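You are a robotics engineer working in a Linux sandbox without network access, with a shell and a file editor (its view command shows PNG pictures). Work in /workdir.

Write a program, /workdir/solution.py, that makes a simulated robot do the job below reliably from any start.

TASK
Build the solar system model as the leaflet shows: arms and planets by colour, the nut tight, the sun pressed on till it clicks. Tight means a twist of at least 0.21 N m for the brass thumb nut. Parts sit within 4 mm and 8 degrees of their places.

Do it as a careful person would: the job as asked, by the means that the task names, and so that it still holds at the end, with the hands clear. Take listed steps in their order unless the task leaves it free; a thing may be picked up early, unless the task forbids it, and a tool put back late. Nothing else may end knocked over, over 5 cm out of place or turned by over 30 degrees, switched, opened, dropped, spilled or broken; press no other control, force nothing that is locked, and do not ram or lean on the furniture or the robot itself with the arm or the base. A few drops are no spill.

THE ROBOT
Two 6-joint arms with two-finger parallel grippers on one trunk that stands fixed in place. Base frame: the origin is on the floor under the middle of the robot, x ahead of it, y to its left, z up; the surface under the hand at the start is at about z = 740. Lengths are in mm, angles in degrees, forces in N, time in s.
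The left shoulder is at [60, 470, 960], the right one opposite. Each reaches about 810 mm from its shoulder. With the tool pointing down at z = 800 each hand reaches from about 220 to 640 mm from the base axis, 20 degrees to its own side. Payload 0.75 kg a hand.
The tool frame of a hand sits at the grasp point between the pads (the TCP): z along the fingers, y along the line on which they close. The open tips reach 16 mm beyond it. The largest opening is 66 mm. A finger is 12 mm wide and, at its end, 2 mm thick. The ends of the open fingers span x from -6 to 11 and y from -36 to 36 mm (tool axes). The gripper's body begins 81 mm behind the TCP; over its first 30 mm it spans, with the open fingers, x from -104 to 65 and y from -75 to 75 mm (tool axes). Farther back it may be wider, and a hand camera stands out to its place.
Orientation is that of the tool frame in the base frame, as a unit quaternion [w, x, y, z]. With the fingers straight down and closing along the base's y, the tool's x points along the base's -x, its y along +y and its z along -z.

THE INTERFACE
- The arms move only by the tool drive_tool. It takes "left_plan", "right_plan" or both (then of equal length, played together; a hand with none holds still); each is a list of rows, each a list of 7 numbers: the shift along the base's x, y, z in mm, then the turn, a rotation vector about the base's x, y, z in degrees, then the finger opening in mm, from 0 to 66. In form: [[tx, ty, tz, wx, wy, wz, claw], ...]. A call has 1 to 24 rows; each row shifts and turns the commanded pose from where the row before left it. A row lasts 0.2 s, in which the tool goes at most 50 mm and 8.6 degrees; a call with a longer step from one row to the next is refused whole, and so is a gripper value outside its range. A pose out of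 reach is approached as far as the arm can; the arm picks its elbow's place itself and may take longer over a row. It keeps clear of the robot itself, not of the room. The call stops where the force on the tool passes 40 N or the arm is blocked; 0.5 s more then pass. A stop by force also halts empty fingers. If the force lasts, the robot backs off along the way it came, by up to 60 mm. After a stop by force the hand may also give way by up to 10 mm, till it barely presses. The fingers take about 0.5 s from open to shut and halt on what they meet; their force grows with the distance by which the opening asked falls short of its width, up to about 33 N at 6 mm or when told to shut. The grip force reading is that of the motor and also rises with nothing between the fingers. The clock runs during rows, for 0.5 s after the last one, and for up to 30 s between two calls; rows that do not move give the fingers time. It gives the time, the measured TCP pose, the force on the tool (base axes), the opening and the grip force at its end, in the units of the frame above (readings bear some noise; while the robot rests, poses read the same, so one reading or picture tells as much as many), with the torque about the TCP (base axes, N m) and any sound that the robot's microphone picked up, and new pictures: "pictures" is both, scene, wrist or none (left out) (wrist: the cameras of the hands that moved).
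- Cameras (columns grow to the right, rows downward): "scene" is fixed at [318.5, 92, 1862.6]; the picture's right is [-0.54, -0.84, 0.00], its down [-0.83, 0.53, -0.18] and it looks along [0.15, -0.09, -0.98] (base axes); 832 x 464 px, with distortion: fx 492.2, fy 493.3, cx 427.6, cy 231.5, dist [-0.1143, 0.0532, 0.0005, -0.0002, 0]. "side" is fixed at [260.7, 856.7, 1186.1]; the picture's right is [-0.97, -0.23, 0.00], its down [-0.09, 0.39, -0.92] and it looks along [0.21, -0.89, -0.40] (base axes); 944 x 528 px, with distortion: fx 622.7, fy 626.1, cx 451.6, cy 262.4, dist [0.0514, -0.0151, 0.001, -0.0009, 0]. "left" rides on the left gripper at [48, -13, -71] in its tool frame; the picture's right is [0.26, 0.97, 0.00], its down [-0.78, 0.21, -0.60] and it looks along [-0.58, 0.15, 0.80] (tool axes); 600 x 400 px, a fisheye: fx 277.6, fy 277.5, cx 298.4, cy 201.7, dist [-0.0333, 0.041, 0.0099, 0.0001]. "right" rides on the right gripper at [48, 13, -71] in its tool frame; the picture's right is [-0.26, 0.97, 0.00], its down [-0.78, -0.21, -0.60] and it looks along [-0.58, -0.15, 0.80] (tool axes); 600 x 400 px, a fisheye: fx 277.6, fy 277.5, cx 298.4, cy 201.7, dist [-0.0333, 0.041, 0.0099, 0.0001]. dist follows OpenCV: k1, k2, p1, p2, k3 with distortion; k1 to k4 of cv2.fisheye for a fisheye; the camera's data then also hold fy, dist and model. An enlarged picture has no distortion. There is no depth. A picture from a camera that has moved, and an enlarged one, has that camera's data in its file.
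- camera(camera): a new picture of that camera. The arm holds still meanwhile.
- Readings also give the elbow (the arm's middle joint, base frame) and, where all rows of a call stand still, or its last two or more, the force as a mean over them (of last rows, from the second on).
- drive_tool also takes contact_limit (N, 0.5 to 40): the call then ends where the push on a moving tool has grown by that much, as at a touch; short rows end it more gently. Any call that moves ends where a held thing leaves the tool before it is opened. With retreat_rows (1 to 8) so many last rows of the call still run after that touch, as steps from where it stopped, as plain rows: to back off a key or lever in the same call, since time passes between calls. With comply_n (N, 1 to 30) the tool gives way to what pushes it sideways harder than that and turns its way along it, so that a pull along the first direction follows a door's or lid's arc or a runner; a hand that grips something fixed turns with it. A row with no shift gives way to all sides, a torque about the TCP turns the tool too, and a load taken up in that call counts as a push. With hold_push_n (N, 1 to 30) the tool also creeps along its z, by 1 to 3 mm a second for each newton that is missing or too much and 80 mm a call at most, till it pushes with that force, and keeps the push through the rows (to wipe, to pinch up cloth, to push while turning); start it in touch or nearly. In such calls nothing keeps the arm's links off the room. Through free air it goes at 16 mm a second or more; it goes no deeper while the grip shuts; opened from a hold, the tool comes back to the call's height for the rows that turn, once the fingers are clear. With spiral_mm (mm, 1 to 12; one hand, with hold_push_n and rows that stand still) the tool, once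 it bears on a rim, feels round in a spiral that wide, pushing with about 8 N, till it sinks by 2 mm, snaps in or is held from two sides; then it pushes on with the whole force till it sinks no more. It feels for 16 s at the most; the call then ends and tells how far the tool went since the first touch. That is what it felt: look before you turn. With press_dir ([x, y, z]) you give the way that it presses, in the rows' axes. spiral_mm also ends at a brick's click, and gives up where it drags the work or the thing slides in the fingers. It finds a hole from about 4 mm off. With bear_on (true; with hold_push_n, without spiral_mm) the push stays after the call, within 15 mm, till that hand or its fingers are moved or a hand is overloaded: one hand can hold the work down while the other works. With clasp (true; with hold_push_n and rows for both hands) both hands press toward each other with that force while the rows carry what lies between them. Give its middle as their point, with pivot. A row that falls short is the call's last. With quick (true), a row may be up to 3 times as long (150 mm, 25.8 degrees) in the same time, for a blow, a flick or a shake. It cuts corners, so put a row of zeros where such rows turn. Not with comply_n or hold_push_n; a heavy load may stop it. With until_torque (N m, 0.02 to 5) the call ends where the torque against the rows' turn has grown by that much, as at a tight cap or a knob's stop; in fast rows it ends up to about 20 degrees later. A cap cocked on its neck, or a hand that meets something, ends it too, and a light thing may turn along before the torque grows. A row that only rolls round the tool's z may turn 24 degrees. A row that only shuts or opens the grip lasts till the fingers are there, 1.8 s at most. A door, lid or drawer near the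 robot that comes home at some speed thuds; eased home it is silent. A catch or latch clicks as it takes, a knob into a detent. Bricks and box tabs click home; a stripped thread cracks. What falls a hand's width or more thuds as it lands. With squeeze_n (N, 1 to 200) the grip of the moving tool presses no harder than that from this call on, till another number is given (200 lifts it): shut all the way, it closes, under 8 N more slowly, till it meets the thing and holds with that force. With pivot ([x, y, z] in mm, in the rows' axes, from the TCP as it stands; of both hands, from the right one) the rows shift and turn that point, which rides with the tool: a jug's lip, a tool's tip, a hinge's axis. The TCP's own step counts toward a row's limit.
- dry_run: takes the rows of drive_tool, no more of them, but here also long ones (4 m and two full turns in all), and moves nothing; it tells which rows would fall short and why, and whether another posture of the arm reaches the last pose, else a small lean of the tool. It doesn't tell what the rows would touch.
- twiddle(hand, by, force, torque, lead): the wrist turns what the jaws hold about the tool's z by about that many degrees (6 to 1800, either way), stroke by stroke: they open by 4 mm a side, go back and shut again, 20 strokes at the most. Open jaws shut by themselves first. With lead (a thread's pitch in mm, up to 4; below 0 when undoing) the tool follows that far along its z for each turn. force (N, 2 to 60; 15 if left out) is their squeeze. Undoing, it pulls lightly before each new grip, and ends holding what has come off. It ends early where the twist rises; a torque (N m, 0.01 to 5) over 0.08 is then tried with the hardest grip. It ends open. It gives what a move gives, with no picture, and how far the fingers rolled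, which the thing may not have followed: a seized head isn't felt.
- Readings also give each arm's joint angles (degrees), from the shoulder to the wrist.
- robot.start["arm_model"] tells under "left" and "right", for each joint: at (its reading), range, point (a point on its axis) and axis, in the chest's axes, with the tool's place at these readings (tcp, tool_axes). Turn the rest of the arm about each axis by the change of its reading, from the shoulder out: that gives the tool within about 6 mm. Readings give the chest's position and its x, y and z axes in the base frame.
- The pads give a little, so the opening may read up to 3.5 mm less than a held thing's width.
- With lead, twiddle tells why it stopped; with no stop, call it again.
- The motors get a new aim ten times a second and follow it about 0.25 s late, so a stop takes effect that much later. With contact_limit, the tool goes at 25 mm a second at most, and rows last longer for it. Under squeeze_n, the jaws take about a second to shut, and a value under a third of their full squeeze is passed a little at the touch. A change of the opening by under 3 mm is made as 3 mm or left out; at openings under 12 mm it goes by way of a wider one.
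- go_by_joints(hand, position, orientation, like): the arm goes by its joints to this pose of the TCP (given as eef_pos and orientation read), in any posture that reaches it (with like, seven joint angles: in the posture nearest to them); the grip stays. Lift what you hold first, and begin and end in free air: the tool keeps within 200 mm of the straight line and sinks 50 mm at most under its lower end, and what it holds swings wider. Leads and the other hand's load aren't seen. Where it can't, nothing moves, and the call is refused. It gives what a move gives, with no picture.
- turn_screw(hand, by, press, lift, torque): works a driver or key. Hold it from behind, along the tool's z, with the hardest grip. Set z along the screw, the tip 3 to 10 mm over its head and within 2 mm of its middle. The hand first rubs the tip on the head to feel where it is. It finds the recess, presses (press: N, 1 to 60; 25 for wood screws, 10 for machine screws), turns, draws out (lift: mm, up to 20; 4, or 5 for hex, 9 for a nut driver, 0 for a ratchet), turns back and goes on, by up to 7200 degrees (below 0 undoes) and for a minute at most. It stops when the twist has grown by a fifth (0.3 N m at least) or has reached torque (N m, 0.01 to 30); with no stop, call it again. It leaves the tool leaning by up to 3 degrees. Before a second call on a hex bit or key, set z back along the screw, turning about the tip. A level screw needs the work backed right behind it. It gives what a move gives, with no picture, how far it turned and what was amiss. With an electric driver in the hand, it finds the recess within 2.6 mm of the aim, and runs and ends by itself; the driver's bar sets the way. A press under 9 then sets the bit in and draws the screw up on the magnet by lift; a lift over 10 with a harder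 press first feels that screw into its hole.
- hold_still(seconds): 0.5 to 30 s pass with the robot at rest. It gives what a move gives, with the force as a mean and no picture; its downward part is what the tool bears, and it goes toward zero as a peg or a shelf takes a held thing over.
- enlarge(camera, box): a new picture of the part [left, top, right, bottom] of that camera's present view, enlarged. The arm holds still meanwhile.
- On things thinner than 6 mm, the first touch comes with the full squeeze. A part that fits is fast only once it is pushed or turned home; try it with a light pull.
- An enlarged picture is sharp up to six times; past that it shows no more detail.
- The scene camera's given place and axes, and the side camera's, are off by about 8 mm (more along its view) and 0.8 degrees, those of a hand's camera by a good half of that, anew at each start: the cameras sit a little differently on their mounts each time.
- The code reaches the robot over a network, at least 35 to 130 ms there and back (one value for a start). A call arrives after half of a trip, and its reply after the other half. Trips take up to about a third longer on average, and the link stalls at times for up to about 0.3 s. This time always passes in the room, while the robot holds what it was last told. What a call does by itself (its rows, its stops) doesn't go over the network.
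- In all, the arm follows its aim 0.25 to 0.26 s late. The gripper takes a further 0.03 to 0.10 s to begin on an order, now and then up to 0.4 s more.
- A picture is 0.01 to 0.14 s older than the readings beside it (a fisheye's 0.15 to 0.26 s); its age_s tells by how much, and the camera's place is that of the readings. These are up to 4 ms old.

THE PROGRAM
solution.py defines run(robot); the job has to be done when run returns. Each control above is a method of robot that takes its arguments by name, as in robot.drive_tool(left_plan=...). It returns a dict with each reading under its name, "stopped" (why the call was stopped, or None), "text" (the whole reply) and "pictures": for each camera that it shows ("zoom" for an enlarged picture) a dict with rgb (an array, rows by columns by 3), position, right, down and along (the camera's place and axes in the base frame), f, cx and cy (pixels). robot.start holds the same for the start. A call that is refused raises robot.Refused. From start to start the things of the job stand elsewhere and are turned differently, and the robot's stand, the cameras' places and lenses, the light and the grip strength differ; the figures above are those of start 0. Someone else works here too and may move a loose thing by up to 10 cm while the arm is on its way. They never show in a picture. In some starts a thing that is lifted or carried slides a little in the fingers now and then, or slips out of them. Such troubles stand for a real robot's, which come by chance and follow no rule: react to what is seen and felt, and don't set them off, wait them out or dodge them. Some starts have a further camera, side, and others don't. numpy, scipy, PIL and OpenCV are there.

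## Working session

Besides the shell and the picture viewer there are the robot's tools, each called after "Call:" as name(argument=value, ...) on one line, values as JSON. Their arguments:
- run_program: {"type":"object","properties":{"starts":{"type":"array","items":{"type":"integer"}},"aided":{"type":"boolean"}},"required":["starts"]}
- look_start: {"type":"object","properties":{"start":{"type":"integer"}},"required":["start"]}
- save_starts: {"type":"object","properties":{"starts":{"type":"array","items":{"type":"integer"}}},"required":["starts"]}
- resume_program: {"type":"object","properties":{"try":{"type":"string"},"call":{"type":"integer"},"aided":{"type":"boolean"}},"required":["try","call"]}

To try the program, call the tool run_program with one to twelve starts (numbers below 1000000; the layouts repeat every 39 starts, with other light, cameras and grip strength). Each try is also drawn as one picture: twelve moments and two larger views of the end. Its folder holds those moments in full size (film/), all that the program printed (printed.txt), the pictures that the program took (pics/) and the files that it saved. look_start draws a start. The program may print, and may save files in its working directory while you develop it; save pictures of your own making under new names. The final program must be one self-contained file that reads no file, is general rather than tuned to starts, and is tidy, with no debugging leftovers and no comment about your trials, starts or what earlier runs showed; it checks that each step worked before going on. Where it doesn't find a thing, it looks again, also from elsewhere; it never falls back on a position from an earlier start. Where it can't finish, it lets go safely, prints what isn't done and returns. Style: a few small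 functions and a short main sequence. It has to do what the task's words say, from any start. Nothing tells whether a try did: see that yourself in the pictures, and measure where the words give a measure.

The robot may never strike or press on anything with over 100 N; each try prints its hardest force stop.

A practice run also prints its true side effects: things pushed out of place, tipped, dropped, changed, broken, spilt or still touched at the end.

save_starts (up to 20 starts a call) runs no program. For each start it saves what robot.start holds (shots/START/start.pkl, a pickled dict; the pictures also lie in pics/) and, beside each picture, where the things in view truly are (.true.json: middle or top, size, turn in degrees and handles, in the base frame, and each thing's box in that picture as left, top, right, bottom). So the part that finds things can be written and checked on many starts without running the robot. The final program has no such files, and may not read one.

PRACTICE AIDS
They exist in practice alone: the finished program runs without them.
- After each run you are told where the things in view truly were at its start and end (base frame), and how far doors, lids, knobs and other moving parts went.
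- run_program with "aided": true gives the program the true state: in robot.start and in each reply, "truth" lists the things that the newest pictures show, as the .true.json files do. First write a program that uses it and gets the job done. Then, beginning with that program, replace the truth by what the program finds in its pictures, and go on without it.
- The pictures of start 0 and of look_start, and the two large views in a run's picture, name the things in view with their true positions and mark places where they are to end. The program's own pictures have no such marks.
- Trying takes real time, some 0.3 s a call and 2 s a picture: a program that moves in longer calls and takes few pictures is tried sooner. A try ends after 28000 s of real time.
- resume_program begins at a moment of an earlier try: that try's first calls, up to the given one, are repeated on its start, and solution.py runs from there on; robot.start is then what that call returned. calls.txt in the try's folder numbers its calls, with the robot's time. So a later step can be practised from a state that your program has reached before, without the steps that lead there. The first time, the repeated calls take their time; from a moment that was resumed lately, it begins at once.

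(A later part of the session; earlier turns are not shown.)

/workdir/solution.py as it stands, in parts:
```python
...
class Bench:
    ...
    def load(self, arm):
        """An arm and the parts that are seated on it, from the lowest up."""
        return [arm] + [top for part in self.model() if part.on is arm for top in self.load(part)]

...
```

Call:
run_program(starts=[1001,1005,1009,1013,1017,1021,1025,1029,1033,1037])

```text
start 1001: the program ran to its end; ended at 3786 s after 1690 calls; force stops 0; side effects: none; picture: runs/050_start1001/film.png
truly, at the start (base frame, mm): solar system base middle [550.0, -1.0, 794.0], turned -106.0 degrees; mercury arm middle [433.0, 476.0, 758.0], turned -35.0 degrees; venus arm middle [649.0, 486.0, 746.0], turned 168.0 degrees; earth arm middle [374.0, 267.0, 757.0], turned -125.0 degrees; mars arm middle [524.0, 282.0, 757.0], turned -10.0 degrees; jupiter arm middle [481.0, 524.0, 746.0], turned 10.0 degrees; saturn arm middle [328.0, 462.0, 757.0], turned 58.0 degrees; uranus arm middle [642.0, 294.0, 758.0], turned -176.0 degrees; neptune arm middle [411.0, 252.0, 757.0], turned 79.0 degrees; mercury ball middle [508.0, -211.0, 767.0], turned 76.0 degrees; venus ball middle [531.0, -275.0, 770.0], turned -43.0 degrees; earth ball middle [607.0, -262.0, 771.0], turned -174.0 degrees; mars ball middle [383.0, -67.0, 758.0], turned -27.0 degrees; jupiter ball middle [394.0, -270.0, 781.0], turned 76.0 degrees; saturn ball middle [352.0, -123.0, 766.0], turned -170.0 degrees; uranus ball middle [480.0, -269.0, 774.0], turned -143.0 degrees
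truly, at the end (base frame, mm): solar system base middle [366.0, -37.0, 794.0], turned -113.0 degrees; mercury arm middle [365.0, 15.0, 784.0], turned 92.0 degrees; venus arm middle [324.0, 4.0, 784.0], turned 136.0 degrees; earth arm middle [301.0, -36.0, 784.0], turned 179.0 degrees; mars arm middle [315.0, -86.0, 784.0], turned -136.0 degrees; jupiter arm middle [366.0, -116.0, 784.0], turned -89.0 degrees; saturn arm middle [427.0, -99.0, 784.0], turned -45.0 degrees; uranus arm middle [461.0, -38.0, 784.0], turned 0.0 degrees; neptune arm middle [439.0, 35.0, 784.0], turned 45.0 degrees; mercury ball middle [365.0, 35.0, 806.0], turned -5.0 degrees; venus ball middle [305.0, 23.0, 809.0], turned -126.0 degrees; earth ball middle [268.0, -36.0, 810.0], turned -44.0 degrees; mars ball middle [286.0, -114.0, 808.0], turned -141.0 degrees; jupiter ball middle [366.0, -163.0, 820.0], turned 129.0 degrees; saturn ball middle [466.0, -138.0, 816.0], turned -136.0 degrees; uranus ball middle [524.0, -38.0, 813.0], turned 151.0 degrees
Trouble at 813 s: the base slipped out of the left hand.
Trouble at 1236 s: no hand can bring the venus arm to its place.
The nut has taken a twist of 0.43 N m, as read at the wrist.
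Trouble at 2636 s: no hand can bring the sun to its place.
Trouble at 3058 s: the left hand has no free way.
The model is built.

start 1005: the program ran to its end; ended at 3661 s after 1633 calls; force stops 0; side effects: none; picture: runs/050_start1005/film.png
truly, at the start (base frame, mm): solar system base middle [522.0, -54.0, 794.0], turned -160.0 degrees; mercury arm middle [433.0, 339.0, 771.0], turned -92.0 degrees; venus arm middle [610.0, 372.0, 758.0], turned -162.0 degrees; earth arm middle [315.0, 208.0, 757.0], turned -118.0 degrees; mars arm middle [503.0, 169.0, 771.0], turned -92.0 degrees; jupiter arm middle [509.0, 309.0, 771.0], turned -92.0 degrees; saturn arm middle [333.0, 355.0, 758.0], turned -55.0 degrees; uranus arm middle [638.0, 210.0, 758.0], turned -129.0 degrees; neptune arm middle [461.0, 259.0, 757.0], turned -112.0 degrees; mercury ball middle [512.0, -397.0, 767.0], turned 124.0 degrees; venus ball middle [421.0, -330.0, 770.0], turned -4.0 degrees; earth ball middle [618.0, -388.0, 771.0], turned 9.0 degrees; mars ball middle [514.0, -243.0, 758.0], turned 128.0 degrees; jupiter ball middle [364.0, -400.0, 781.0], turned 71.0 degrees; saturn ball middle [368.0, -203.0, 766.0], turned -34.0 degrees; uranus ball middle [458.0, -468.0, 774.0], turned -151.0 degrees
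truly, at the end (base frame, mm): solar system base middle [352.0, -47.0, 794.0], turned -169.0 degrees; mercury arm middle [395.0, -19.0, 784.0], turned 34.0 degrees; venus arm middle [364.0, 10.0, 784.0], turned 77.0 degrees; earth arm middle [316.0, 6.0, 784.0], turned 124.0 degrees; mars arm middle [282.0, -33.0, 784.0], turned 168.0 degrees; jupiter arm middle [286.0, -90.0, 784.0], turned -148.0 degrees; saturn arm middle [336.0, -133.0, 784.0], turned -101.0 degrees; uranus arm middle [405.0, -126.0, 784.0], turned -56.0 degrees; neptune arm middle [453.0, -67.0, 784.0], turned -11.0 degrees; mercury ball middle [413.0, -7.0, 806.0], turned -98.0 degrees; venus ball middle [370.0, 36.0, 809.0], turned 110.0 degrees; earth ball middle [297.0, 34.0, 810.0], turned 57.0 degrees; mars ball middle [243.0, -24.0, 808.0], turned -167.0 degrees; jupiter ball middle [246.0, -116.0, 820.0], turned 73.0 degrees; saturn ball middle [325.0, -187.0, 817.0], turned 62.0 degrees; uranus ball middle [440.0, -179.0, 813.0], turned -8.0 degrees
Trouble at 1448 s: the left hand has no room to seat the uranus arm.
Trouble at 2294 s: the right hand missed the nut.
The nut has taken a twist of 0.35 N m, as read at the wrist.
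The model is built.

start 1009: the program ran to its end; ended at 3339 s after 1486 calls; force stops 0; side effects: none; picture: runs/050_start1009/film.png
truly, at the start (base frame, mm): solar system base middle [372.0, 1.0, 794.0], turned -63.0 degrees; mercury arm middle [429.0, 423.0, 757.0], turned -141.0 degrees; venus arm middle [512.0, 420.0, 757.0], turned 57.0 degrees; earth arm middle [298.0, 296.0, 757.0], turned -44.0 degrees; mars arm middle [528.0, 219.0, 757.0], turned 114.0 degrees; jupiter arm middle [489.0, 369.0, 771.0], turned -86.0 degrees; saturn arm middle [310.0, 394.0, 758.0], turned -109.0 degrees; uranus arm middle [598.0, 254.0, 757.0], turned 161.0 degrees; neptune arm middle [420.0, 254.0, 771.0], turned -86.0 degrees; mercury ball middle [438.0, -363.0, 767.0], turned -72.0 degrees; venus ball middle [565.0, -329.0, 770.0], turned 15.0 degrees; earth ball middle [410.0, -284.0, 771.0], turned 8.0 degrees; mars ball middle [293.0, -218.0, 769.0], turned -5.0 degrees; jupiter ball middle [311.0, -333.0, 781.0], turned 108.0 degrees; saturn ball middle [505.0, -221.0, 777.0], turned -26.0 degrees; uranus ball middle [389.0, -381.0, 774.0], turned 96.0 degrees
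truly, at the end (base frame, mm): solar system base middle [328.0, -22.0, 794.0], turned -68.0 degrees; mercury arm middle [292.0, 15.0, 784.0], turned 133.0 degrees; venus arm middle [270.0, -21.0, 784.0], turned 179.0 degrees; earth arm middle [282.0, -67.0, 784.0], turned -136.0 degrees; mars arm middle [328.0, -93.0, 784.0], turned -90.0 degrees; jupiter arm middle [384.0, -77.0, 784.0], turned -44.0 degrees; saturn arm middle [415.0, -22.0, 784.0], turned 0.0 degrees; uranus arm middle [395.0, 45.0, 784.0], turned 45.0 degrees; neptune arm middle [329.0, 81.0, 784.0], turned 89.0 degrees; mercury ball middle [278.0, 31.0, 806.0], turned 121.0 degrees; venus ball middle [243.0, -20.0, 809.0], turned -18.0 degrees; earth ball middle [258.0, -90.0, 810.0], turned 63.0 degrees; mars ball middle [328.0, -133.0, 808.0], turned -28.0 degrees; jupiter ball middle [418.0, -110.0, 820.0], turned -79.0 degrees; saturn ball middle [470.0, -21.0, 816.0], turned 91.0 degrees; uranus ball middle [441.0, 89.0, 813.0], turned -76.0 degrees
The nut has taken a twist of 0.34 N m, as read at the wrist.
The model is built.

start 1013: the program ran to its end; ended at 3659 s after 1595 calls; force stops 0; side effects: none; picture: runs/050_start1013/film.png
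truly, at the start (base frame, mm): solar system base middle [499.0, -37.0, 794.0], turned 53.0 degrees; mercury arm middle [418.0, 393.0, 757.0], turned 55.0 degrees; venus arm middle [580.0, 414.0, 757.0], turned -37.0 degrees; earth arm middle [356.0, 235.0, 757.0], turned 133.0 degrees; mars arm middle [481.0, 217.0, 771.0], turned 36.0 degrees; jupiter arm middle [437.0, 437.0, 757.0], turned 135.0 degrees; saturn arm middle [345.0, 419.0, 757.0], turned -130.0 degrees; uranus arm middle [554.0, 331.0, 757.0], turned -175.0 degrees; neptune arm middle [398.0, 282.0, 771.0], turned -87.0 degrees; mercury ball middle [386.0, -295.0, 767.0], turned 63.0 degrees; venus ball middle [444.0, -309.0, 770.0], turned 88.0 degrees; earth ball middle [483.0, -312.0, 771.0], turned 179.0 degrees; mars ball middle [286.0, -112.0, 758.0], turned 59.0 degrees; jupiter ball middle [328.0, -332.0, 781.0], turned 110.0 degrees; saturn ball middle [326.0, -186.0, 766.0], turned -161.0 degrees; uranus ball middle [406.0, -416.0, 774.0], turned -150.0 degrees
truly, at the end (base frame, mm): solar system base middle [382.0, -81.0, 794.0], turned 31.0 degrees; mercury arm middle [351.0, -122.0, 784.0], turned -127.0 degrees; venus arm middle [391.0, -138.0, 784.0], turned -80.0 degrees; earth arm middle [435.0, -119.0, 784.0], turned -36.0 degrees; mars arm middle [453.0, -71.0, 784.0], turned 9.0 degrees; jupiter arm middle [429.0, -18.0, 784.0], turned 54.0 degrees; saturn arm middle [371.0, 5.0, 784.0], turned 97.0 degrees; uranus arm middle [307.0, -25.0, 784.0], turned 143.0 degrees; neptune arm middle [280.0, -95.0, 784.0], turned -172.0 degrees; mercury ball middle [339.0, -139.0, 806.0], turned 110.0 degrees; venus ball middle [396.0, -165.0, 809.0], turned -120.0 degrees; earth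 ball middle [462.0, -138.0, 810.0], turned -42.0 degrees; mars ball middle [492.0, -65.0, 808.0], turned -126.0 degrees; jupiter ball middle [457.0, 21.0, 820.0], turned -2.0 degrees; saturn ball middle [363.0, 60.0, 816.0], turned 174.0 degrees; uranus ball middle [256.0, 13.0, 813.0], turned 151.0 degrees
Trouble at 632 s: the saturn is no longer where it was.
The nut has taken a twist of 0.36 N m, as read at the wrist.
Trouble at 3145 s: the left hand has no free way.
The model is built.

start 1017: the program ran to its end; ended at 3725 s after 1681 calls; force stops 0; side effects: none; picture: runs/050_start1017/film.png
truly, at the start (base frame, mm): solar system base middle [402.0, 4.0, 794.0], turned -15.0 degrees; mercury arm middle [431.0, 462.0, 758.0], turned -15.0 degrees; venus arm middle [601.0, 437.0, 771.0], turned -83.0 degrees; earth arm middle [357.0, 249.0, 757.0], turned 98.0 degrees; mars arm middle [545.0, 268.0, 771.0], turned -83.0 degrees; jupiter arm middle [521.0, 401.0, 757.0], turned 62.0 degrees; saturn arm middle [330.0, 432.0, 757.0], turned -110.0 degrees; uranus arm middle [618.0, 301.0, 771.0], turned -83.0 degrees; neptune arm middle [418.0, 304.0, 757.0], turned 2.0 degrees; mercury ball middle [473.0, -310.0, 767.0], turned 118.0 degrees; venus ball middle [491.0, -263.0, 770.0], turned 3.0 degrees; earth ball middle [605.0, -288.0, 771.0], turned 10.0 degrees; mars ball middle [416.0, -132.0, 758.0], turned -62.0 degrees; jupiter ball middle [365.0, -268.0, 781.0], turned -77.0 degrees; saturn ball middle [544.0, -94.0, 766.0], turned 10.0 degrees; uranus ball middle [447.0, -371.0, 774.0], turned -150.0 degrees
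truly, at the end (base frame, mm): solar system base middle [368.0, -25.0, 794.0], turned -14.0 degrees; mercury arm middle [317.0, -32.0, 784.0], turned -172.0 degrees; venus arm middle [333.0, -72.0, 784.0], turned -127.0 degrees; earth arm middle [378.0, -89.0, 784.0], turned -80.0 degrees; mars arm middle [425.0, -68.0, 784.0], turned -36.0 degrees; jupiter arm middle [446.0, -14.0, 784.0], turned 9.0 degrees; saturn arm middle [421.0, 43.0, 784.0], turned 52.0 degrees; uranus arm middle [355.0, 69.0, 784.0], turned 98.0 degrees; neptune arm middle [286.0, 36.0, 784.0], turned 144.0 degrees; mercury ball middle [297.0, -35.0, 806.0], turned 124.0 degrees; venus ball middle [317.0, -93.0, 809.0], turned 117.0 degrees; earth ball middle [383.0, -122.0, 810.0], turned -2.0 degrees; mars ball middle [457.0, -91.0, 808.0], turned -24.0 degrees; jupiter ball middle [493.0, -6.0, 820.0], turned 32.0 degrees; saturn ball middle [455.0, 87.0, 816.0], turned -62.0 degrees; uranus ball middle [347.0, 132.0, 813.0], turned 45.0 degrees
Trouble at 1733 s: the nut is no longer where it was.
The nut has taken a twist of 0.35 N m, as read at the wrist.
Trouble at 2900 s: the left hand has no free way.
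Trouble at 2960 s: the left hand has no free way.
Trouble at 3049 s: the neptune does not sit in its place.
The model is built.

start 1021: the program ran to its end; ended at 3451 s after 1516 calls; force stops 0; side effects: none; picture: runs/050_start1021/film.png
truly, at the start (base frame, mm): solar system base middle [502.0, -17.0, 794.0], turned 18.0 degrees; mercury arm middle [455.0, 396.0, 749.0], turned -4.0 degrees; venus arm middle [565.0, 300.0, 757.0], turned 103.0 degrees; earth arm middle [332.0, 205.0, 757.0], turned -109.0 degrees; mars arm middle [471.0, 208.0, 757.0], turned 5.0 degrees; jupiter arm middle [519.0, 315.0, 771.0], turned -88.0 degrees; saturn arm middle [328.0, 265.0, 757.0], turned 33.0 degrees; uranus arm middle [601.0, 201.0, 771.0], turned -88.0 degrees; neptune arm middle [466.0, 147.0, 757.0], turned -32.0 degrees; mercury ball middle [469.0, -471.0, 767.0], turned 75.0 degrees; venus ball middle [449.0, -348.0, 770.0], turned -149.0 degrees; earth ball middle [605.0, -388.0, 771.0], turned 10.0 degrees; mars ball middle [366.0, -164.0, 758.0], turned -76.0 degrees; jupiter ball middle [372.0, -332.0, 781.0], turned 18.0 degrees; saturn ball middle [427.0, -226.0, 766.0], turned 104.0 degrees; uranus ball middle [418.0, -444.0, 774.0], turned 52.0 degrees
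truly, at the end (base frame, mm): solar system base middle [387.0, -90.0, 794.0], turned 17.0 degrees; mercury arm middle [348.0, -124.0, 784.0], turned -137.0 degrees; venus arm middle [381.0, -148.0, 784.0], turned -96.0 degrees; earth arm middle [428.0, -140.0, 784.0], turned -51.0 degrees; mars arm middle [458.0, -96.0, 784.0], turned -5.0 degrees; jupiter arm middle [448.0, -40.0, 784.0], turned 39.0 degrees; saturn arm middle [395.0, -3.0, 784.0], turned 85.0 degrees; uranus arm middle [327.0, -16.0, 784.0], turned 129.0 degrees; neptune arm middle [285.0, -79.0, 784.0], turned 174.0 degrees; mercury ball middle [333.0, -138.0, 806.0], turned 90.0 degrees; venus ball middle [378.0, -175.0, 809.0], turned -101.0 degrees; earth ball middle [449.0, -166.0, 810.0], turned 13.0 degrees; mars ball middle [498.0, -99.0, 808.0], turned 177.0 degrees; jupiter ball middle [485.0, -10.0, 820.0], turned 154.0 degrees; saturn ball middle [400.0, 52.0, 816.0], turned 10.0 degrees; uranus ball middle [288.0, 34.0, 813.0], turned -14.0 degrees
The nut has taken a twist of 0.39 N m, as read at the wrist.
Trouble at 2756 s: the left hand has no free way.
Trouble at 2944 s: the left hand has no free way.
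The model is built.

start 1025: the program ran to its end; ended at 3277 s after 1468 calls; force stops 0; side effects: none; picture: runs/050_start1025/film.png
truly, at the start (base frame, mm): solar system base middle [469.0, -48.0, 794.0], turned -105.0 degrees; mercury arm middle [470.0, 341.0, 771.0], turned 51.0 degrees; venus arm middle [649.0, 360.0, 757.0], turned 143.0 degrees; earth arm middle [385.0, 125.0, 754.0], turned 66.0 degrees; mars arm middle [532.0, 190.0, 771.0], turned -92.0 degrees; jupiter arm middle [537.0, 330.0, 771.0], turned -92.0 degrees; saturn arm middle [403.0, 334.0, 757.0], turned 156.0 degrees; uranus arm middle [658.0, 266.0, 758.0], turned 100.0 degrees; neptune arm middle [457.0, 224.0, 771.0], turned -92.0 degrees; mercury ball middle [354.0, -349.0, 767.0], turned -172.0 degrees; venus ball middle [547.0, -340.0, 770.0], turned 171.0 degrees; earth ball middle [624.0, -369.0, 771.0], turned 142.0 degrees; mars ball middle [368.0, -305.0, 769.0], turned 60.0 degrees; jupiter ball middle [369.0, -416.0, 781.0], turned -79.0 degrees; saturn ball middle [376.0, -247.0, 766.0], turned 102.0 degrees; uranus ball middle [439.0, -410.0, 774.0], turned 54.0 degrees
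truly, at the end (base frame, mm): solar system base middle [359.0, -43.0, 794.0], turned -114.0 degrees; mercury arm middle [360.0, 9.0, 784.0], turned 88.0 degrees; venus arm middle [319.0, 0.0, 784.0], turned 132.0 degrees; earth arm middle [294.0, -42.0, 784.0], turned 179.0 degrees; mars arm middle [307.0, -92.0, 784.0], turned -137.0 degrees; jupiter arm middle [357.0, -122.0, 784.0], turned -92.0 degrees; saturn arm middle [419.0, -106.0, 784.0], turned -47.0 degrees; uranus arm middle [454.0, -45.0, 784.0], turned -1.0 degrees; neptune arm middle [434.0, 26.0, 784.0], turned 43.0 degrees; mercury ball middle [361.0, 29.0, 806.0], turned -63.0 degrees; venus ball middle [302.0, 20.0, 809.0], turned 124.0 degrees; earth ball middle [261.0, -41.0, 810.0], turned -73.0 degrees; mars ball middle [277.0, -119.0, 808.0], turned 111.0 degrees; jupiter ball middle [355.0, -170.0, 820.0], turned -133.0 degrees; saturn ball middle [457.0, -146.0, 816.0], turned -99.0 degrees; uranus ball middle [517.0, -47.0, 813.0], turned 176.0 degrees
The nut has taken a twist of 0.29 N m, as read at the wrist.
The model is built.

start 1029: the program ran to its end; ended at 3511 s after 1515 calls; force stops 0; side effects: none; picture: runs/050_start1029/film.png
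truly, at the start (base frame, mm): solar system base middle [425.0, -33.0, 794.0], turned 105.0 degrees; mercury arm middle [393.0, 333.0, 757.0], turned -6.0 degrees; venus arm middle [671.0, 330.0, 746.0], turned -94.0 degrees; earth arm middle [321.0, 122.0, 758.0], turned 57.0 degrees; mars arm middle [562.0, 228.0, 757.0], turned -173.0 degrees; jupiter arm middle [508.0, 296.0, 757.0], turned 26.0 degrees; saturn arm middle [334.0, 341.0, 757.0], turned -100.0 degrees; uranus arm middle [599.0, 219.0, 771.0], turned -86.0 degrees; neptune arm middle [445.0, 216.0, 771.0], turned -86.0 degrees; mercury ball middle [609.0, -336.0, 767.0], turned 66.0 degrees; venus ball middle [527.0, -410.0, 770.0], turned -24.0 degrees; earth ball middle [521.0, -361.0, 771.0], turned 123.0 degrees; mars ball middle [373.0, -262.0, 769.0], turned 12.0 degrees; jupiter ball middle [353.0, -383.0, 781.0], turned 38.0 degrees; saturn ball middle [498.0, -269.0, 777.0], turned -100.0 degrees; uranus ball middle [447.0, -471.0, 774.0], turned -150.0 degrees
truly, at the end (base frame, mm): solar system base middle [375.0, -94.0, 794.0], turned 98.0 degrees; mercury arm middle [401.0, -138.0, 784.0], turned -59.0 degrees; venus arm middle [432.0, -108.0, 784.0], turned -14.0 degrees; earth arm middle [431.0, -61.0, 784.0], turned 30.0 degrees; mars arm middle [394.0, -25.0, 784.0], turned 75.0 degrees; jupiter arm middle [336.0, -25.0, 784.0], turned 120.0 degrees; saturn arm middle [291.0, -70.0, 784.0], turned 164.0 degrees; uranus arm middle [293.0, -141.0, 784.0], turned -150.0 degrees; neptune arm middle [350.0, -193.0, 784.0], turned -105.0 degrees; mercury ball middle [412.0, -156.0, 806.0], turned 144.0 degrees; venus ball middle [458.0, -114.0, 809.0], turned 19.0 degrees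; earth ball middle [460.0, -44.0, 810.0], turned -144.0 degrees; mars ball middle [404.0, 14.0, 808.0], turned -69.0 degrees; jupiter ball middle [313.0, 16.0, 820.0], turned -19.0 degrees; saturn ball middle [238.0, -55.0, 816.0], turned -101.0 degrees; uranus ball middle [238.0, -173.0, 813.0], turned -41.0 degrees
Trouble at 691 s: there is no place to lay the neptune down.
The nut has taken a twist of 0.36 N m, as read at the wrist.
Trouble at 3057 s: the saturn arm is not where it was.
The model is built.

start 1033: the program ran to its end; ended at 3792 s after 1702 calls; force stops 0; side effects: none; picture: runs/050_start1033/film.png
truly, at the start (base frame, mm): solar system base middle [467.0, -69.0, 794.0], turned 172.0 degrees; mercury arm middle [433.0, 300.0, 771.0], turned -78.0 degrees; venus arm middle [585.0, 324.0, 771.0], turned -78.0 degrees; earth arm middle [357.0, 170.0, 757.0], turned -30.0 degrees; mars arm middle [516.0, 120.0, 757.0], turned 102.0 degrees; jupiter arm middle [523.0, 326.0, 758.0], turned -119.0 degrees; saturn arm middle [397.0, 340.0, 753.0], turned 13.0 degrees; uranus arm middle [612.0, 190.0, 771.0], turned -78.0 degrees; neptune arm middle [460.0, 166.0, 771.0], turned -78.0 degrees; mercury ball middle [449.0, -399.0, 767.0], turned 29.0 degrees; venus ball middle [503.0, -433.0, 770.0], turned 51.0 degrees; earth ball middle [617.0, -441.0, 771.0], turned -172.0 degrees; mars ball middle [390.0, -305.0, 769.0], turned 63.0 degrees; jupiter ball middle [367.0, -429.0, 781.0], turned 109.0 degrees; saturn ball middle [470.0, -284.0, 766.0], turned 113.0 degrees; uranus ball middle [457.0, -489.0, 774.0], turned -59.0 degrees
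truly, at the end (base frame, mm): solar system base middle [355.0, -56.0, 794.0], turned 166.0 degrees; mercury arm middle [406.0, -48.0, 784.0], turned 8.0 degrees; venus arm middle [390.0, -9.0, 784.0], turned 54.0 degrees; earth arm middle [347.0, 8.0, 784.0], turned 98.0 degrees; mars arm middle [299.0, -12.0, 784.0], turned 142.0 degrees; jupiter arm middle [277.0, -67.0, 784.0], turned -172.0 degrees; saturn arm middle [303.0, -125.0, 784.0], turned -127.0 degrees; uranus arm middle [368.0, -150.0, 784.0], turned -82.0 degrees; neptune arm middle [437.0, -117.0, 784.0], turned -37.0 degrees; mercury ball middle [427.0, -45.0, 806.0], turned -101.0 degrees; venus ball middle [406.0, 13.0, 809.0], turned 159.0 degrees; earth ball middle [342.0, 41.0, 810.0], turned -63.0 degrees; mars ball middle [267.0, 12.0, 808.0], turned -101.0 degrees; jupiter ball middle [230.0, -73.0, 820.0], turned -155.0 degrees; saturn ball middle [270.0, -170.0, 816.0], turned -8.0 degrees; uranus ball middle [377.0, -213.0, 813.0], turned 146.0 degrees
Trouble at 772 s: the earth arm is no longer where it was.
The nut has taken a twist of 0.34 N m, as read at the wrist.
The model is built.

start 1037: the program ran to its end; ended at 3581 s after 1646 calls; force stops 1, the hardest at 40 N; side effects: none; picture: runs/050_start1037/film.png
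truly, at the start (base frame, mm): solar system base middle [529.0, -30.0, 794.0], turned -12.0 degrees; mercury arm middle [405.0, 333.0, 757.0], turned 80.0 degrees; venus arm middle [617.0, 391.0, 753.0], turned 144.0 degrees; earth arm middle [374.0, 131.0, 757.0], turned 169.0 degrees; mars arm middle [500.0, 165.0, 757.0], turned 63.0 degrees; jupiter arm middle [498.0, 275.0, 757.0], turned 79.0 degrees; saturn arm middle [319.0, 341.0, 755.0], turned -28.0 degrees; uranus arm middle [595.0, 194.0, 771.0], turned -86.0 degrees; neptune arm middle [441.0, 191.0, 771.0], turned -86.0 degrees; mercury ball middle [510.0, -382.0, 767.0], turned 130.0 degrees; venus ball middle [565.0, -370.0, 770.0], turned -173.0 degrees; earth ball middle [605.0, -388.0, 771.0], turned 10.0 degrees; mars ball middle [344.0, -231.0, 758.0], turned -49.0 degrees; jupiter ball middle [352.0, -381.0, 781.0], turned -95.0 degrees; saturn ball middle [364.0, -164.0, 766.0], turned -73.0 degrees; uranus ball middle [413.0, -433.0, 774.0], turned 83.0 degrees
truly, at the end (base frame, mm): solar system base middle [398.0, -100.0, 794.0], turned -35.0 degrees; mercury arm middle [348.0, -88.0, 784.0], turned 166.0 degrees; venus arm middle [349.0, -131.0, 784.0], turned -148.0 degrees; earth arm middle [385.0, -163.0, 784.0], turned -102.0 degrees; mars arm middle [436.0, -161.0, 784.0], turned -57.0 degrees; jupiter arm middle [475.0, -118.0, 784.0], turned -12.0 degrees; saturn arm middle [472.0, -54.0, 784.0], turned 32.0 degrees; uranus arm middle [419.0, -8.0, 784.0], turned 78.0 degrees; neptune arm middle [343.0, -13.0, 784.0], turned 122.0 degrees; mercury ball middle [328.0, -83.0, 806.0], turned 146.0 degrees; venus ball middle [325.0, -145.0, 809.0], turned 100.0 degrees;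 earth ball middle [378.0, -196.0, 810.0], turned 102.0 degrees; mars ball middle [458.0, -194.0, 808.0], turned -134.0 degrees; jupiter ball middle [521.0, -128.0, 820.0], turned 132.0 degrees; saturn ball middle [518.0, -24.0, 816.0], turned -108.0 degrees; uranus ball middle [432.0, 54.0, 813.0], turned -83.0 degrees
Trouble at 710 s: the base slipped out of the right hand.
Trouble at 1340 s: the neptune arm is no longer where it was.
Trouble at 1372 s: the neptune arm is no longer where it was.
Trouble at 1451 s: the neptune arm does not sit in its place.
Trouble at 1802 s: the jupiter arm has shifted in the fingers.
Trouble at 1844 s: the right fingers met something.
The nut has taken a twist of 0.36 N m, as read at the wrist.
The model is built.
```

```bash
cd /workdir; ls; cmp solution.py final_050.py && echo same; ls runs | tail -15; ls runs/050_start1001 runs/050_start1001/film; cat tmp/fin.py
```

```text
__pycache__
dev.py
dev0.py
dev1.py
dev2.py
devlib.py
final_050.py
lg
lv
mk
mon
mont.py
pics
py
runs
shots
show.py
solution.py
src
src_bak_0100
src_bak_0400
src_bak_0415
src_bak_047
src_bak_049
src_bak_050
src_bak_0820
src_bak_0850
src_bak_2130
st
start0
strip.py
sub.py
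t1.py
t10.py
t11.py
t12.py
t13.py
t14.py
t15.py
t16.py
t17.py
t18.py
t19.py
t2.py
t20.py
t21.py
t22.py
t23.py
t24.py
t25.py
t26.py
t27.py
t28.py
t29.py
t3.py
t30.py
t31.py
t32.py
t33.py
t4.py
t5.py
t6.py
t7.py
t8.py
t9.py
tmp
truth.py
x1.py
x10.py
x11.py
x2.py
x3.py
x4.py
x5.py
x6.py
x7.py
x8.py
x9.py
same
049_start82
049_start83
049_start84
049_start88
049_start90
050_start1001
050_start1005
050_start1009
050_start1013
050_start1017
050_start1021
050_start1025
050_start1029
050_start1033
050_start1037
runs/050_start1001:
calls.txt
film
film.png
pics
printed.txt
solution.py

runs/050_start1001/film:
00_0s.png
01_81s.png
02_187s.png
03_387s.png
04_763s.png
05_1061s.png
06_1460s.png
07_1900s.png
08_2598s.png
09_3048s.png
10_3575s.png
11_3786s.png
import numpy as np,re,sys
# base, eight arm middles, seven balls
D={
'202':[(385,-74),(348,-110),(384,-132),(429,-121),(456,-75),(441,-19),(387,12),(320,-5),(282,-73),(333,-124),(383,-159),(452,-145),(496,-74),(475,14),(389,68),(276,41),21],
'62':[(408,-105),(356,-113),(373,-152),(418,-169),(465,-147),(486,-93),(458,-36),(394,-12),(325,-45),(336,-116),(358,-173),(424,-202),(497,-171),(533,-85),(491,10),(384,51),-14],
'64':[(370,-70),(320,-83),(341,-120),(386,-132),(431,-107),(446,-51),(415,5),(348,22),(282,-17),(300,-88),(328,-143),(394,-164),(465,-127),(493,-40),(443,52),(334,85),-9],
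'66':[(318,-59),(270,-40),(265,-83),(293,-119),(346,-125),(391,-89),(398,-26),(355,28),(278,36),(251,-32),(240,-94),(281,-150),(362,-161),(435,-107),(449,-4),(379,87),-44],
'65':[(357,-64),(346,-14),(308,-33),(294,-78),(319,-124),(374,-141),(430,-111),(450,-44),(413,22),(342,6),(286,-17),(261,-86),(297,-157),(385,-187),(476,-141),(512,-30),-100],
'30':[(353,-59),(388,-21),(349,-1),(305,-15),(282,-63),(299,-117),(358,-146),(423,-123),(455,-55),(402,-6),(348,26),(281,7),(242,-65),(267,-152),(361,-201),(470,-166),-155],
'31':[(374,-42),(422,-62),(427,-18),(397,18),(345,23),(301,-15),(296,-80),(341,-131),(417,-136),(441,-70),(452,-7),(409,50),(329,59),(256,1),(246,-104),(319,-190),137],
'32':[(374,-83),(425,-77),(412,-38),(368,-19),(319,-38),(296,-90),(317,-148),(383,-177),(454,-148),(446,-75),(429,-18),(366,15),(288,-13),(248,-94),(281,-190),(390,-240),163]}
names='mercury venus earth mars jupiter saturn uranus neptune'.split()
for s,d in D.items():
    yaw=d[-1]; P=np.array(d[:-1],float); c=P[0]; pts=np.vstack([P[9:],P[8]])-c
    a=np.radians(yaw+202.5+45*np.arange(8)); n=np.c_[-np.sin(a),np.cos(a)]
    lat=(pts*n).sum(1); lat[7]*=2
    last={}
    for l in open(f'runs/046_start{s}/log.txt'):
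        m=re.match(r'\[\d+ c(\d+) t(\d+)\]\s+arm (\w+) arm (.*)',l)
        if m: last[m.group(3)]=max(eval(m.group(4).replace('np.float64','')),key=lambda x:x[0])[2]
    est=np.array([last[k] for k in names]); R=np.array([72,85,98,111,126,142,158,174])
    print(s,'true',lat.round(1),'est',est,'yaw off %.2f'%np.degrees(((lat-est)@R)/(R@R)))
```

```bash
cd /workdir; python3 - <<'E'
from PIL import Image
import glob
for s in (1001,1005):
    f=sorted(glob.glob(f'runs/050_start{s}/film/11_*.png'))[0]
    print(Image.open(f).size, Image.open(f'runs/050_start{s}/film.png').size)
E
for s in 1001 1005 1009 1013 1017 1021 1025 1029 1033 1037; do echo == $s; cat runs/050_start$s/printed.txt | tail -15; done
```

```text
(640, 400) (1280, 1000)
(640, 400) (1280, 1000)
== 1001
Trouble at 813 s: the base slipped out of the left hand.
Trouble at 1236 s: no hand can bring the venus arm to its place.
The nut has taken a twist of 0.43 N m, as read at the wrist.
Trouble at 2636 s: no hand can bring the sun to its place.
Trouble at 3058 s: the left hand has no free way.
The model is built.
== 1005
Trouble at 1448 s: the left hand has no room to seat the uranus arm.
Trouble at 2294 s: the right hand missed the nut.
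The nut has taken a twist of 0.35 N m, as read at the wrist.
The model is built.
== 1009
The nut has taken a twist of 0.34 N m, as read at the wrist.
The model is built.
== 1013
Trouble at 632 s: the saturn is no longer where it was.
The nut has taken a twist of 0.36 N m, as read at the wrist.
Trouble at 3145 s: the left hand has no free way.
The model is built.
== 1017
Trouble at 1733 s: the nut is no longer where it was.
The nut has taken a twist of 0.35 N m, as read at the wrist.
Trouble at 2900 s: the left hand has no free way.
Trouble at 2960 s: the left hand has no free way.
Trouble at 3049 s: the neptune does not sit in its place.
The model is built.
== 1021
The nut has taken a twist of 0.39 N m, as read at the wrist.
Trouble at 2756 s: the left hand has no free way.
Trouble at 2944 s: the left hand has no free way.
The model is built.
== 1025
The nut has taken a twist of 0.29 N m, as read at the wrist.
The model is built.
== 1029
Trouble at 691 s: there is no place to lay the neptune down.
The nut has taken a twist of 0.36 N m, as read at the wrist.
Trouble at 3057 s: the saturn arm is not where it was.
The model is built.
== 1033
Trouble at 772 s: the earth arm is no longer where it was.
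The nut has taken a twist of 0.34 N m, as read at the wrist.
The model is built.
== 1037
Trouble at 710 s: the base slipped out of the right hand.
Trouble at 1340 s: the neptune arm is no longer where it was.
Trouble at 1372 s: the neptune arm is no longer where it was.
Trouble at 1451 s: the neptune arm does not sit in its place.
Trouble at 1802 s: the jupiter arm has shifted in the fingers.
Trouble at 1844 s: the right fingers met something.
The nut has taken a twist of 0.36 N m, as read at the wrist.
The model is built.
```

View /workdir/runs/050_start1001/film.png

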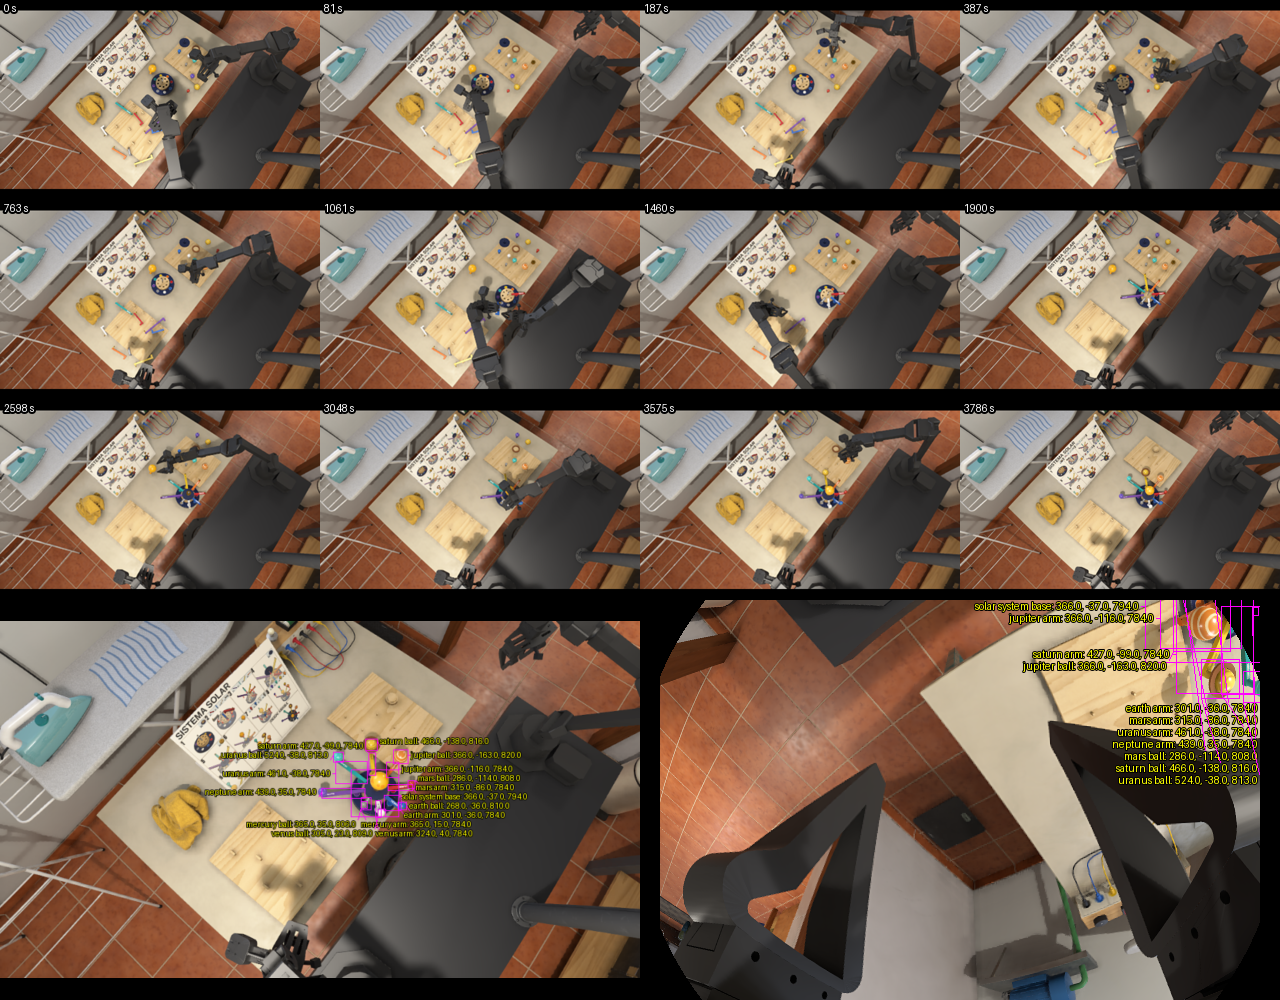

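```bash
cd /workdir; for s in 1001 1005 1009 1013 1017 1021 1025 1029 1033 1037; do echo == $s; ls runs/050_start$s/pics | grep png | tail -6 | tr '\n' ' '; echo; tail -4 runs/050_start$s/calls.txt | cut -c1-200; done
```

```text
== 1001
968_zoom.png 969_zoom.png 978_zoom.png 979_zoom.png 985_zoom.png 986_zoom.png 
1687 3785.4 s enlarge
1688 3785.6 s enlarge
1689 3785.7 s enlarge
1690 3785.9 s enlarge
== 1005
928_zoom.png 929_zoom.png 935_zoom.png 936_zoom.png 941_zoom.png 942_zoom.png 
1630 3658.5 s enlarge
1631 3658.7 s enlarge
1632 3658.8 s enlarge
1633 3661.1 s drive_tool
== 1009
984_zoom.png 987_zoom.png 989_zoom.png 992_zoom.png 994_zoom.png 997_zoom.png 
1483 3338.6 s enlarge
1484 3338.8 s enlarge
1485 3338.9 s enlarge
1486 3339.0 s enlarge
== 1013
947_zoom.png 948_zoom.png 956_zoom.png 957_zoom.png 962_zoom.png 963_zoom.png 
1592 3658.8 s enlarge
1593 3659.0 s enlarge
1594 3659.1 s enlarge
1595 3659.3 s enlarge
== 1017
867_zoom.png 868_zoom.png 875_zoom.png 876_zoom.png 881_zoom.png 882_zoom.png 
1678 3718.4 s drive_tool
1679 3719.8 s drive_tool
1680 3720.8 s drive_tool
1681 3725.4 s drive_tool
== 1021
978_zoom.png 980_zoom.png 982_zoom.png 985_zoom.png 988_zoom.png 994_zoom.png 
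1513 3450.3 s enlarge
1514 3450.6 s enlarge
1515 3450.7 s enlarge
1516 3450.9 s enlarge
== 1025
816_zoom.png 817_zoom.png 826_zoom.png 827_zoom.png 832_zoom.png 833_zoom.png 
1465 3274.9 s enlarge
1466 3275.0 s enlarge
1467 3275.2 s enlarge
1468 3277.4 s drive_tool
== 1029
903_zoom.png 904_zoom.png 909_zoom.png 910_zoom.png 915_zoom.png 916_zoom.png 
1512 3510.7 s enlarge
1513 3510.8 s enlarge
1514 3511.0 s enlarge
1515 3511.2 s enlarge
== 1033
930_zoom.png 931_zoom.png 938_zoom.png 939_zoom.png 944_zoom.png 945_zoom.png 
1699 3785.9 s drive_tool
1700 3787.3 s drive_tool
1701 3788.2 s drive_tool
1702 3792.1 s drive_tool
== 1037
977_zoom.png 979_zoom.png 981_zoom.png 985_zoom.png 998_zoom.png 999_zoom.png 
1643 3580.2 s enlarge
1644 3580.4 s enlarge
1645 3580.5 s enlarge
1646 3580.6 s enlarge
```

```bash
cd /workdir; python3 - <<'E'
import glob,os,json
from PIL import Image
for s in (1001,1005,1009,1013,1017,1021,1025,1029,1033,1037):
    fs=sorted(glob.glob(f'runs/050_start{s}/pics/*.png'),key=lambda f:int(os.path.basename(f).split('_')[0]))
    print(s,len(fs))
    for f in fs[-8:]:
        j=json.load(open(f[:-4]+'.json')) if os.path.exists(f[:-4]+'.json') else {}
        print('   ',os.path.basename(f),Image.open(f).size,[round(x) for x in j.get('position',[])],j.get('f'))
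E
tail -120 solution.py
```

```text
1001 384
    1758_scene.png (832, 464) [273, 305, 1860] 448.4
    1759_zoom.png (832, 461) [273, 305, 1860] 1225.2
    1760_zoom.png (832, 461) [273, 305, 1860] 1193.4
    1761_zoom.png (832, 461) [273, 305, 1860] 1193.4
    1762_zoom.png (832, 461) [273, 305, 1860] 1248.3
    1763_zoom.png (832, 461) [273, 305, 1860] 1193.4
    1764_zoom.png (832, 461) [273, 305, 1860] 1201.4
    1765_zoom.png (832, 461) [273, 305, 1860] 1226.3
1005 380
    1701_zoom.png (832, 461) [231, 147, 1814] 1243.3
    1702_zoom.png (832, 461) [231, 147, 1814] 1209.6
    1703_zoom.png (832, 461) [231, 147, 1814] 1210.2
    1704_zoom.png (832, 461) [231, 147, 1814] 1267.3
    1705_zoom.png (832, 461) [231, 147, 1814] 1210.2
    1706_zoom.png (832, 461) [231, 147, 1814] 1218.0
    1707_zoom.png (832, 461) [231, 147, 1814] 1245.0
    1708_zoom.png (832, 461) [231, 147, 1814] 1214.6
1009 361
    1552_scene.png (832, 464) [220, 180, 1869] 445.6
    1553_zoom.png (832, 461) [220, 180, 1869] 1216.8
    1554_zoom.png (832, 461) [220, 180, 1869] 1186.5
    1555_zoom.png (832, 461) [220, 180, 1869] 1185.8
    1556_zoom.png (832, 461) [220, 180, 1869] 1240.5
    1557_zoom.png (832, 461) [220, 180, 1869] 1185.3
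    1558_zoom.png (832, 461) [220, 180, 1869] 1193.8
    1559_zoom.png (832, 461) [220, 180, 1869] 1218.2
1013 389
    1663_scene.png (832, 464) [145, 283, 1838] 469.8
    1664_zoom.png (832, 461) [145, 283, 1838] 1287.0
    1665_zoom.png (832, 461) [145, 283, 1838] 1247.7
    1666_zoom.png (832, 461) [145, 283, 1838] 1250.2
    1667_zoom.png (832, 461) [145, 283, 1838] 1310.6
    1668_zoom.png (832, 461) [145, 283, 1838] 1252.2
    1669_zoom.png (832, 461) [145, 283, 1838] 1258.2
    1670_zoom.png (832, 461) [145, 283, 1838] 1288.5
1017 459
    1741_zoom.png (832, 461) [596, 88, 1855] 1110.0
    1742_zoom.png (832, 461) [596, 88, 1855] 1090.7
    1743_zoom.png (832, 461) [596, 88, 1855] 1134.5
    1744_zoom.png (832, 461) [596, 88, 1855] 1086.9
    1745_zoom.png (832, 461) [596, 88, 1855] 1111.6
    1746_zoom.png (832, 461) [596, 88, 1855] 1097.4
    1748_zoom.png (600, 600) [403, 179, 966] 986.2
    1750_zoom.png (600, 600) [406, 39, 968] 907.0
1021 380
    1583_scene.png (832, 464) [298, 195, 1833] 447.0
    1584_zoom.png (832, 461) [298, 195, 1833] 1220.6
    1585_zoom.png (832, 461) [298, 195, 1833] 1189.5
    1586_zoom.png (832, 461) [298, 195, 1833] 1189.5
    1587_zoom.png (832, 461) [298, 195, 1833] 1244.3
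    1588_zoom.png (832, 461) [298, 195, 1833] 1189.0
    1589_zoom.png (832, 461) [298, 195, 1833] 1197.5
    1590_zoom.png (832, 461) [298, 195, 1833] 1222.4
1025 354
    1531_scene.png (832, 464) [305, -390, 1829] 455.8
    1532_zoom.png (832, 461) [305, -390, 1829] 1217.2
    1533_zoom.png (832, 461) [305, -390, 1829] 1246.3
    1534_zoom.png (832, 461) [305, -390, 1829] 1212.9
    1535_zoom.png (832, 461) [305, -390, 1829] 1270.1
    1536_zoom.png (832, 461) [305, -390, 1829] 1212.9
    1537_zoom.png (832, 461) [305, -390, 1829] 1247.8
    1538_zoom.png (832, 461) [305, -390, 1829] 1217.2
1029 378
    1572_zoom.png (600, 600) [298, 65, 937] 576.4
    1582_scene.png (832, 464) [578, -244, 1854] 394.8
    1583_zoom.png (832, 461) [578, -244, 1854] 1069.1
    1584_zoom.png (832, 461) [578, -244, 1854] 1053.8
    1585_zoom.png (832, 461) [578, -244, 1854] 1055.4
    1586_zoom.png (832, 461) [578, -244, 1854] 1094.3
    1587_zoom.png (832, 461) [578, -244, 1854] 1058.1
    1588_zoom.png (832, 461) [578, -244, 1854] 1070.6
1033 507
    1758_zoom.png (832, 461) [399, -240, 1869] 1210.3
    1759_zoom.png (832, 461) [399, -240, 1869] 1157.1
    1760_zoom.png (832, 461) [399, -240, 1869] 1188.5
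    1761_zoom.png (832, 461) [399, -240, 1869] 1166.6
    1763_zoom.png (600, 600) [279, -278, 988] 1085.1
    1765_zoom.png (600, 600) [215, -68, 955] 941.2
    1767_zoom.png (600, 600) [371, -107, 967] 1019.7
    1770_zoom.png (600, 600) [127, -188, 949] 1003.5
1037 417
    1714_zoom.png (832, 461) [209, -84, 1889] 1293.5
    1715_zoom.png (832, 461) [209, -84, 1889] 1253.4
    1716_zoom.png (832, 461) [209, -84, 1889] 1255.9
    1717_zoom.png (832, 461) [209, -84, 1889] 1316.6
    1718_zoom.png (832, 461) [209, -84, 1889] 1257.8
    1719_zoom.png (832, 461) [209, -84, 1889] 1263.6
    1720_zoom.png (832, 461) [209, -84, 1889] 1294.6
    1721_zoom.png (832, 461) [209, -84, 1889] 1258.5
            park(hand)
    if bench.site is not None:
        locate_base(bench)
    for hand in bench.hands:
        if hand.held and hand.held not in kept:
            set_down(hand)


def persist(step, bench, *arguments):
    """Does a step, and after any trouble recovers and tries it again; every third time it begins afresh, with empty hands."""
    bench.hands[0].failures, bench.hands[1].failures = [], []
    for attempt in range(10):
        bench.snags, kept = (bench.snags, arguments) if attempt % 3 else ([], ())
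        try:
            if attempt:
                recover(bench, kept)
            return step(bench, *arguments)
        except (Trouble, ValueError, IndexError) as trouble:
            print(f'Trouble at {bench.readings["time"]:.0f} s: {trouble}.')
            reason = trouble
            for hand in bench.hands:
                hand.failures.append(hand.T)
    raise Hopeless(reason)


def survey(bench):
    """Calibrates both hands on the base, which must not move meanwhile, and picks out all parts from above."""
    base_from_above(bench)
    before = bench.base.T
    for hand in bench.hands:
        calibrate(hand)
        park(hand)
    views = base_from_above(bench)
    if norm(gap_between(before, bench.base.T)) > 3:
        raise Trouble('the base was moved during the calibration')
    map_table(bench, views[0])
    for _ in range(2):
        pick_out(bench, [part for part in bench.parts.values() if part.local is None], views)


def take_stock(bench):
    """Looks closely at the boards and at all parts, and chooses where to build the model."""
    for board in bench.boards:
        persist(locate_board, bench, board)
    for part in sorted(bench.loose(), key=lambda part: part.centre[1]) + [part for part in bench.parts.values() if part.local is None]:
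        persist(locate, bench, part)
    bench.site = choose_site(bench)


def make_room(bench):
    """Moves the loose parts out of the model's way, and the base to its site if it is not there."""
    for attempt in range(4):
        for part in in_the_way(bench):
            persist(clear_away, bench, part)
        if norm(bench.base.T[:3, 3] - bench.site) < 32 or attempt == 3:
            break
        persist(drag_base, bench)


def put_on(bench, names):
    """Puts these parts on the model in their order, and again any that is then not seen in its place."""
    parts = [bench.parts[name] for name in names]
    for _ in range(3):
        missing = [part for part in parts if not part.seated]
        for part in missing:
            if part.kind == 'arm':
                make_room(bench)
            persist(install, bench, part)
        if missing and len(parts) > 2:
            persist(look_over, bench, parts)
    for part in parts:
        if not part.seated:
            persist(install, bench, part)


def line_up(bench):
    """Straightens the arms that have been pushed askew, and sees that all is still in its place."""
    names = ORDER + ['ring']
    for _ in range(6):
        crooked = [arm for arm in bench.arms() if norm(askew(arm)) > 2.2]
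        for arm in crooked:
            persist(straighten, bench, arm)
        if crooked:
            persist(look_over, bench, [bench.parts[name] for name in names])
            put_on(bench, names)
    for arm in [arm for arm in bench.arms() if norm(askew(arm)) > 4]:
        raise Hopeless(f'the {arm.name} stays askew')


def clear_hands(bench):
    """Lays down whatever the hands still hold, and takes them away."""
    for step in (back_off, set_down, set_down, park):
        for hand in bench.hands:
            if hand.held or step is not set_down:
                with contextlib.suppress(Trouble):
                    step(hand)


def build(bench):
    persist(survey, bench)
    take_stock(bench)
    put_on(bench, [name + ' arm' for name in ORDER])
    put_on(bench, ['clamp disc', 'nut'])
    persist(tighten, bench)
    put_on(bench, ['sun'])
    persist(click_sun, bench)
    put_on(bench, ORDER + ['ring'])
    line_up(bench)


def run(robot):
    bench = Bench(robot)
    try:
        build(bench)
        print('The model is built.')
    except Hopeless as reason:
        print(f'The model is not finished, because {reason}.')
        print('Not fitted:', ', '.join(part.name for part in bench.parts.values() if part.on and not part.seated) or 'nothing')
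        print('Not made fast:', ', '.join(part.name for part in bench.parts.values() if not part.fast) or 'nothing')
    clear_hands(bench)
```

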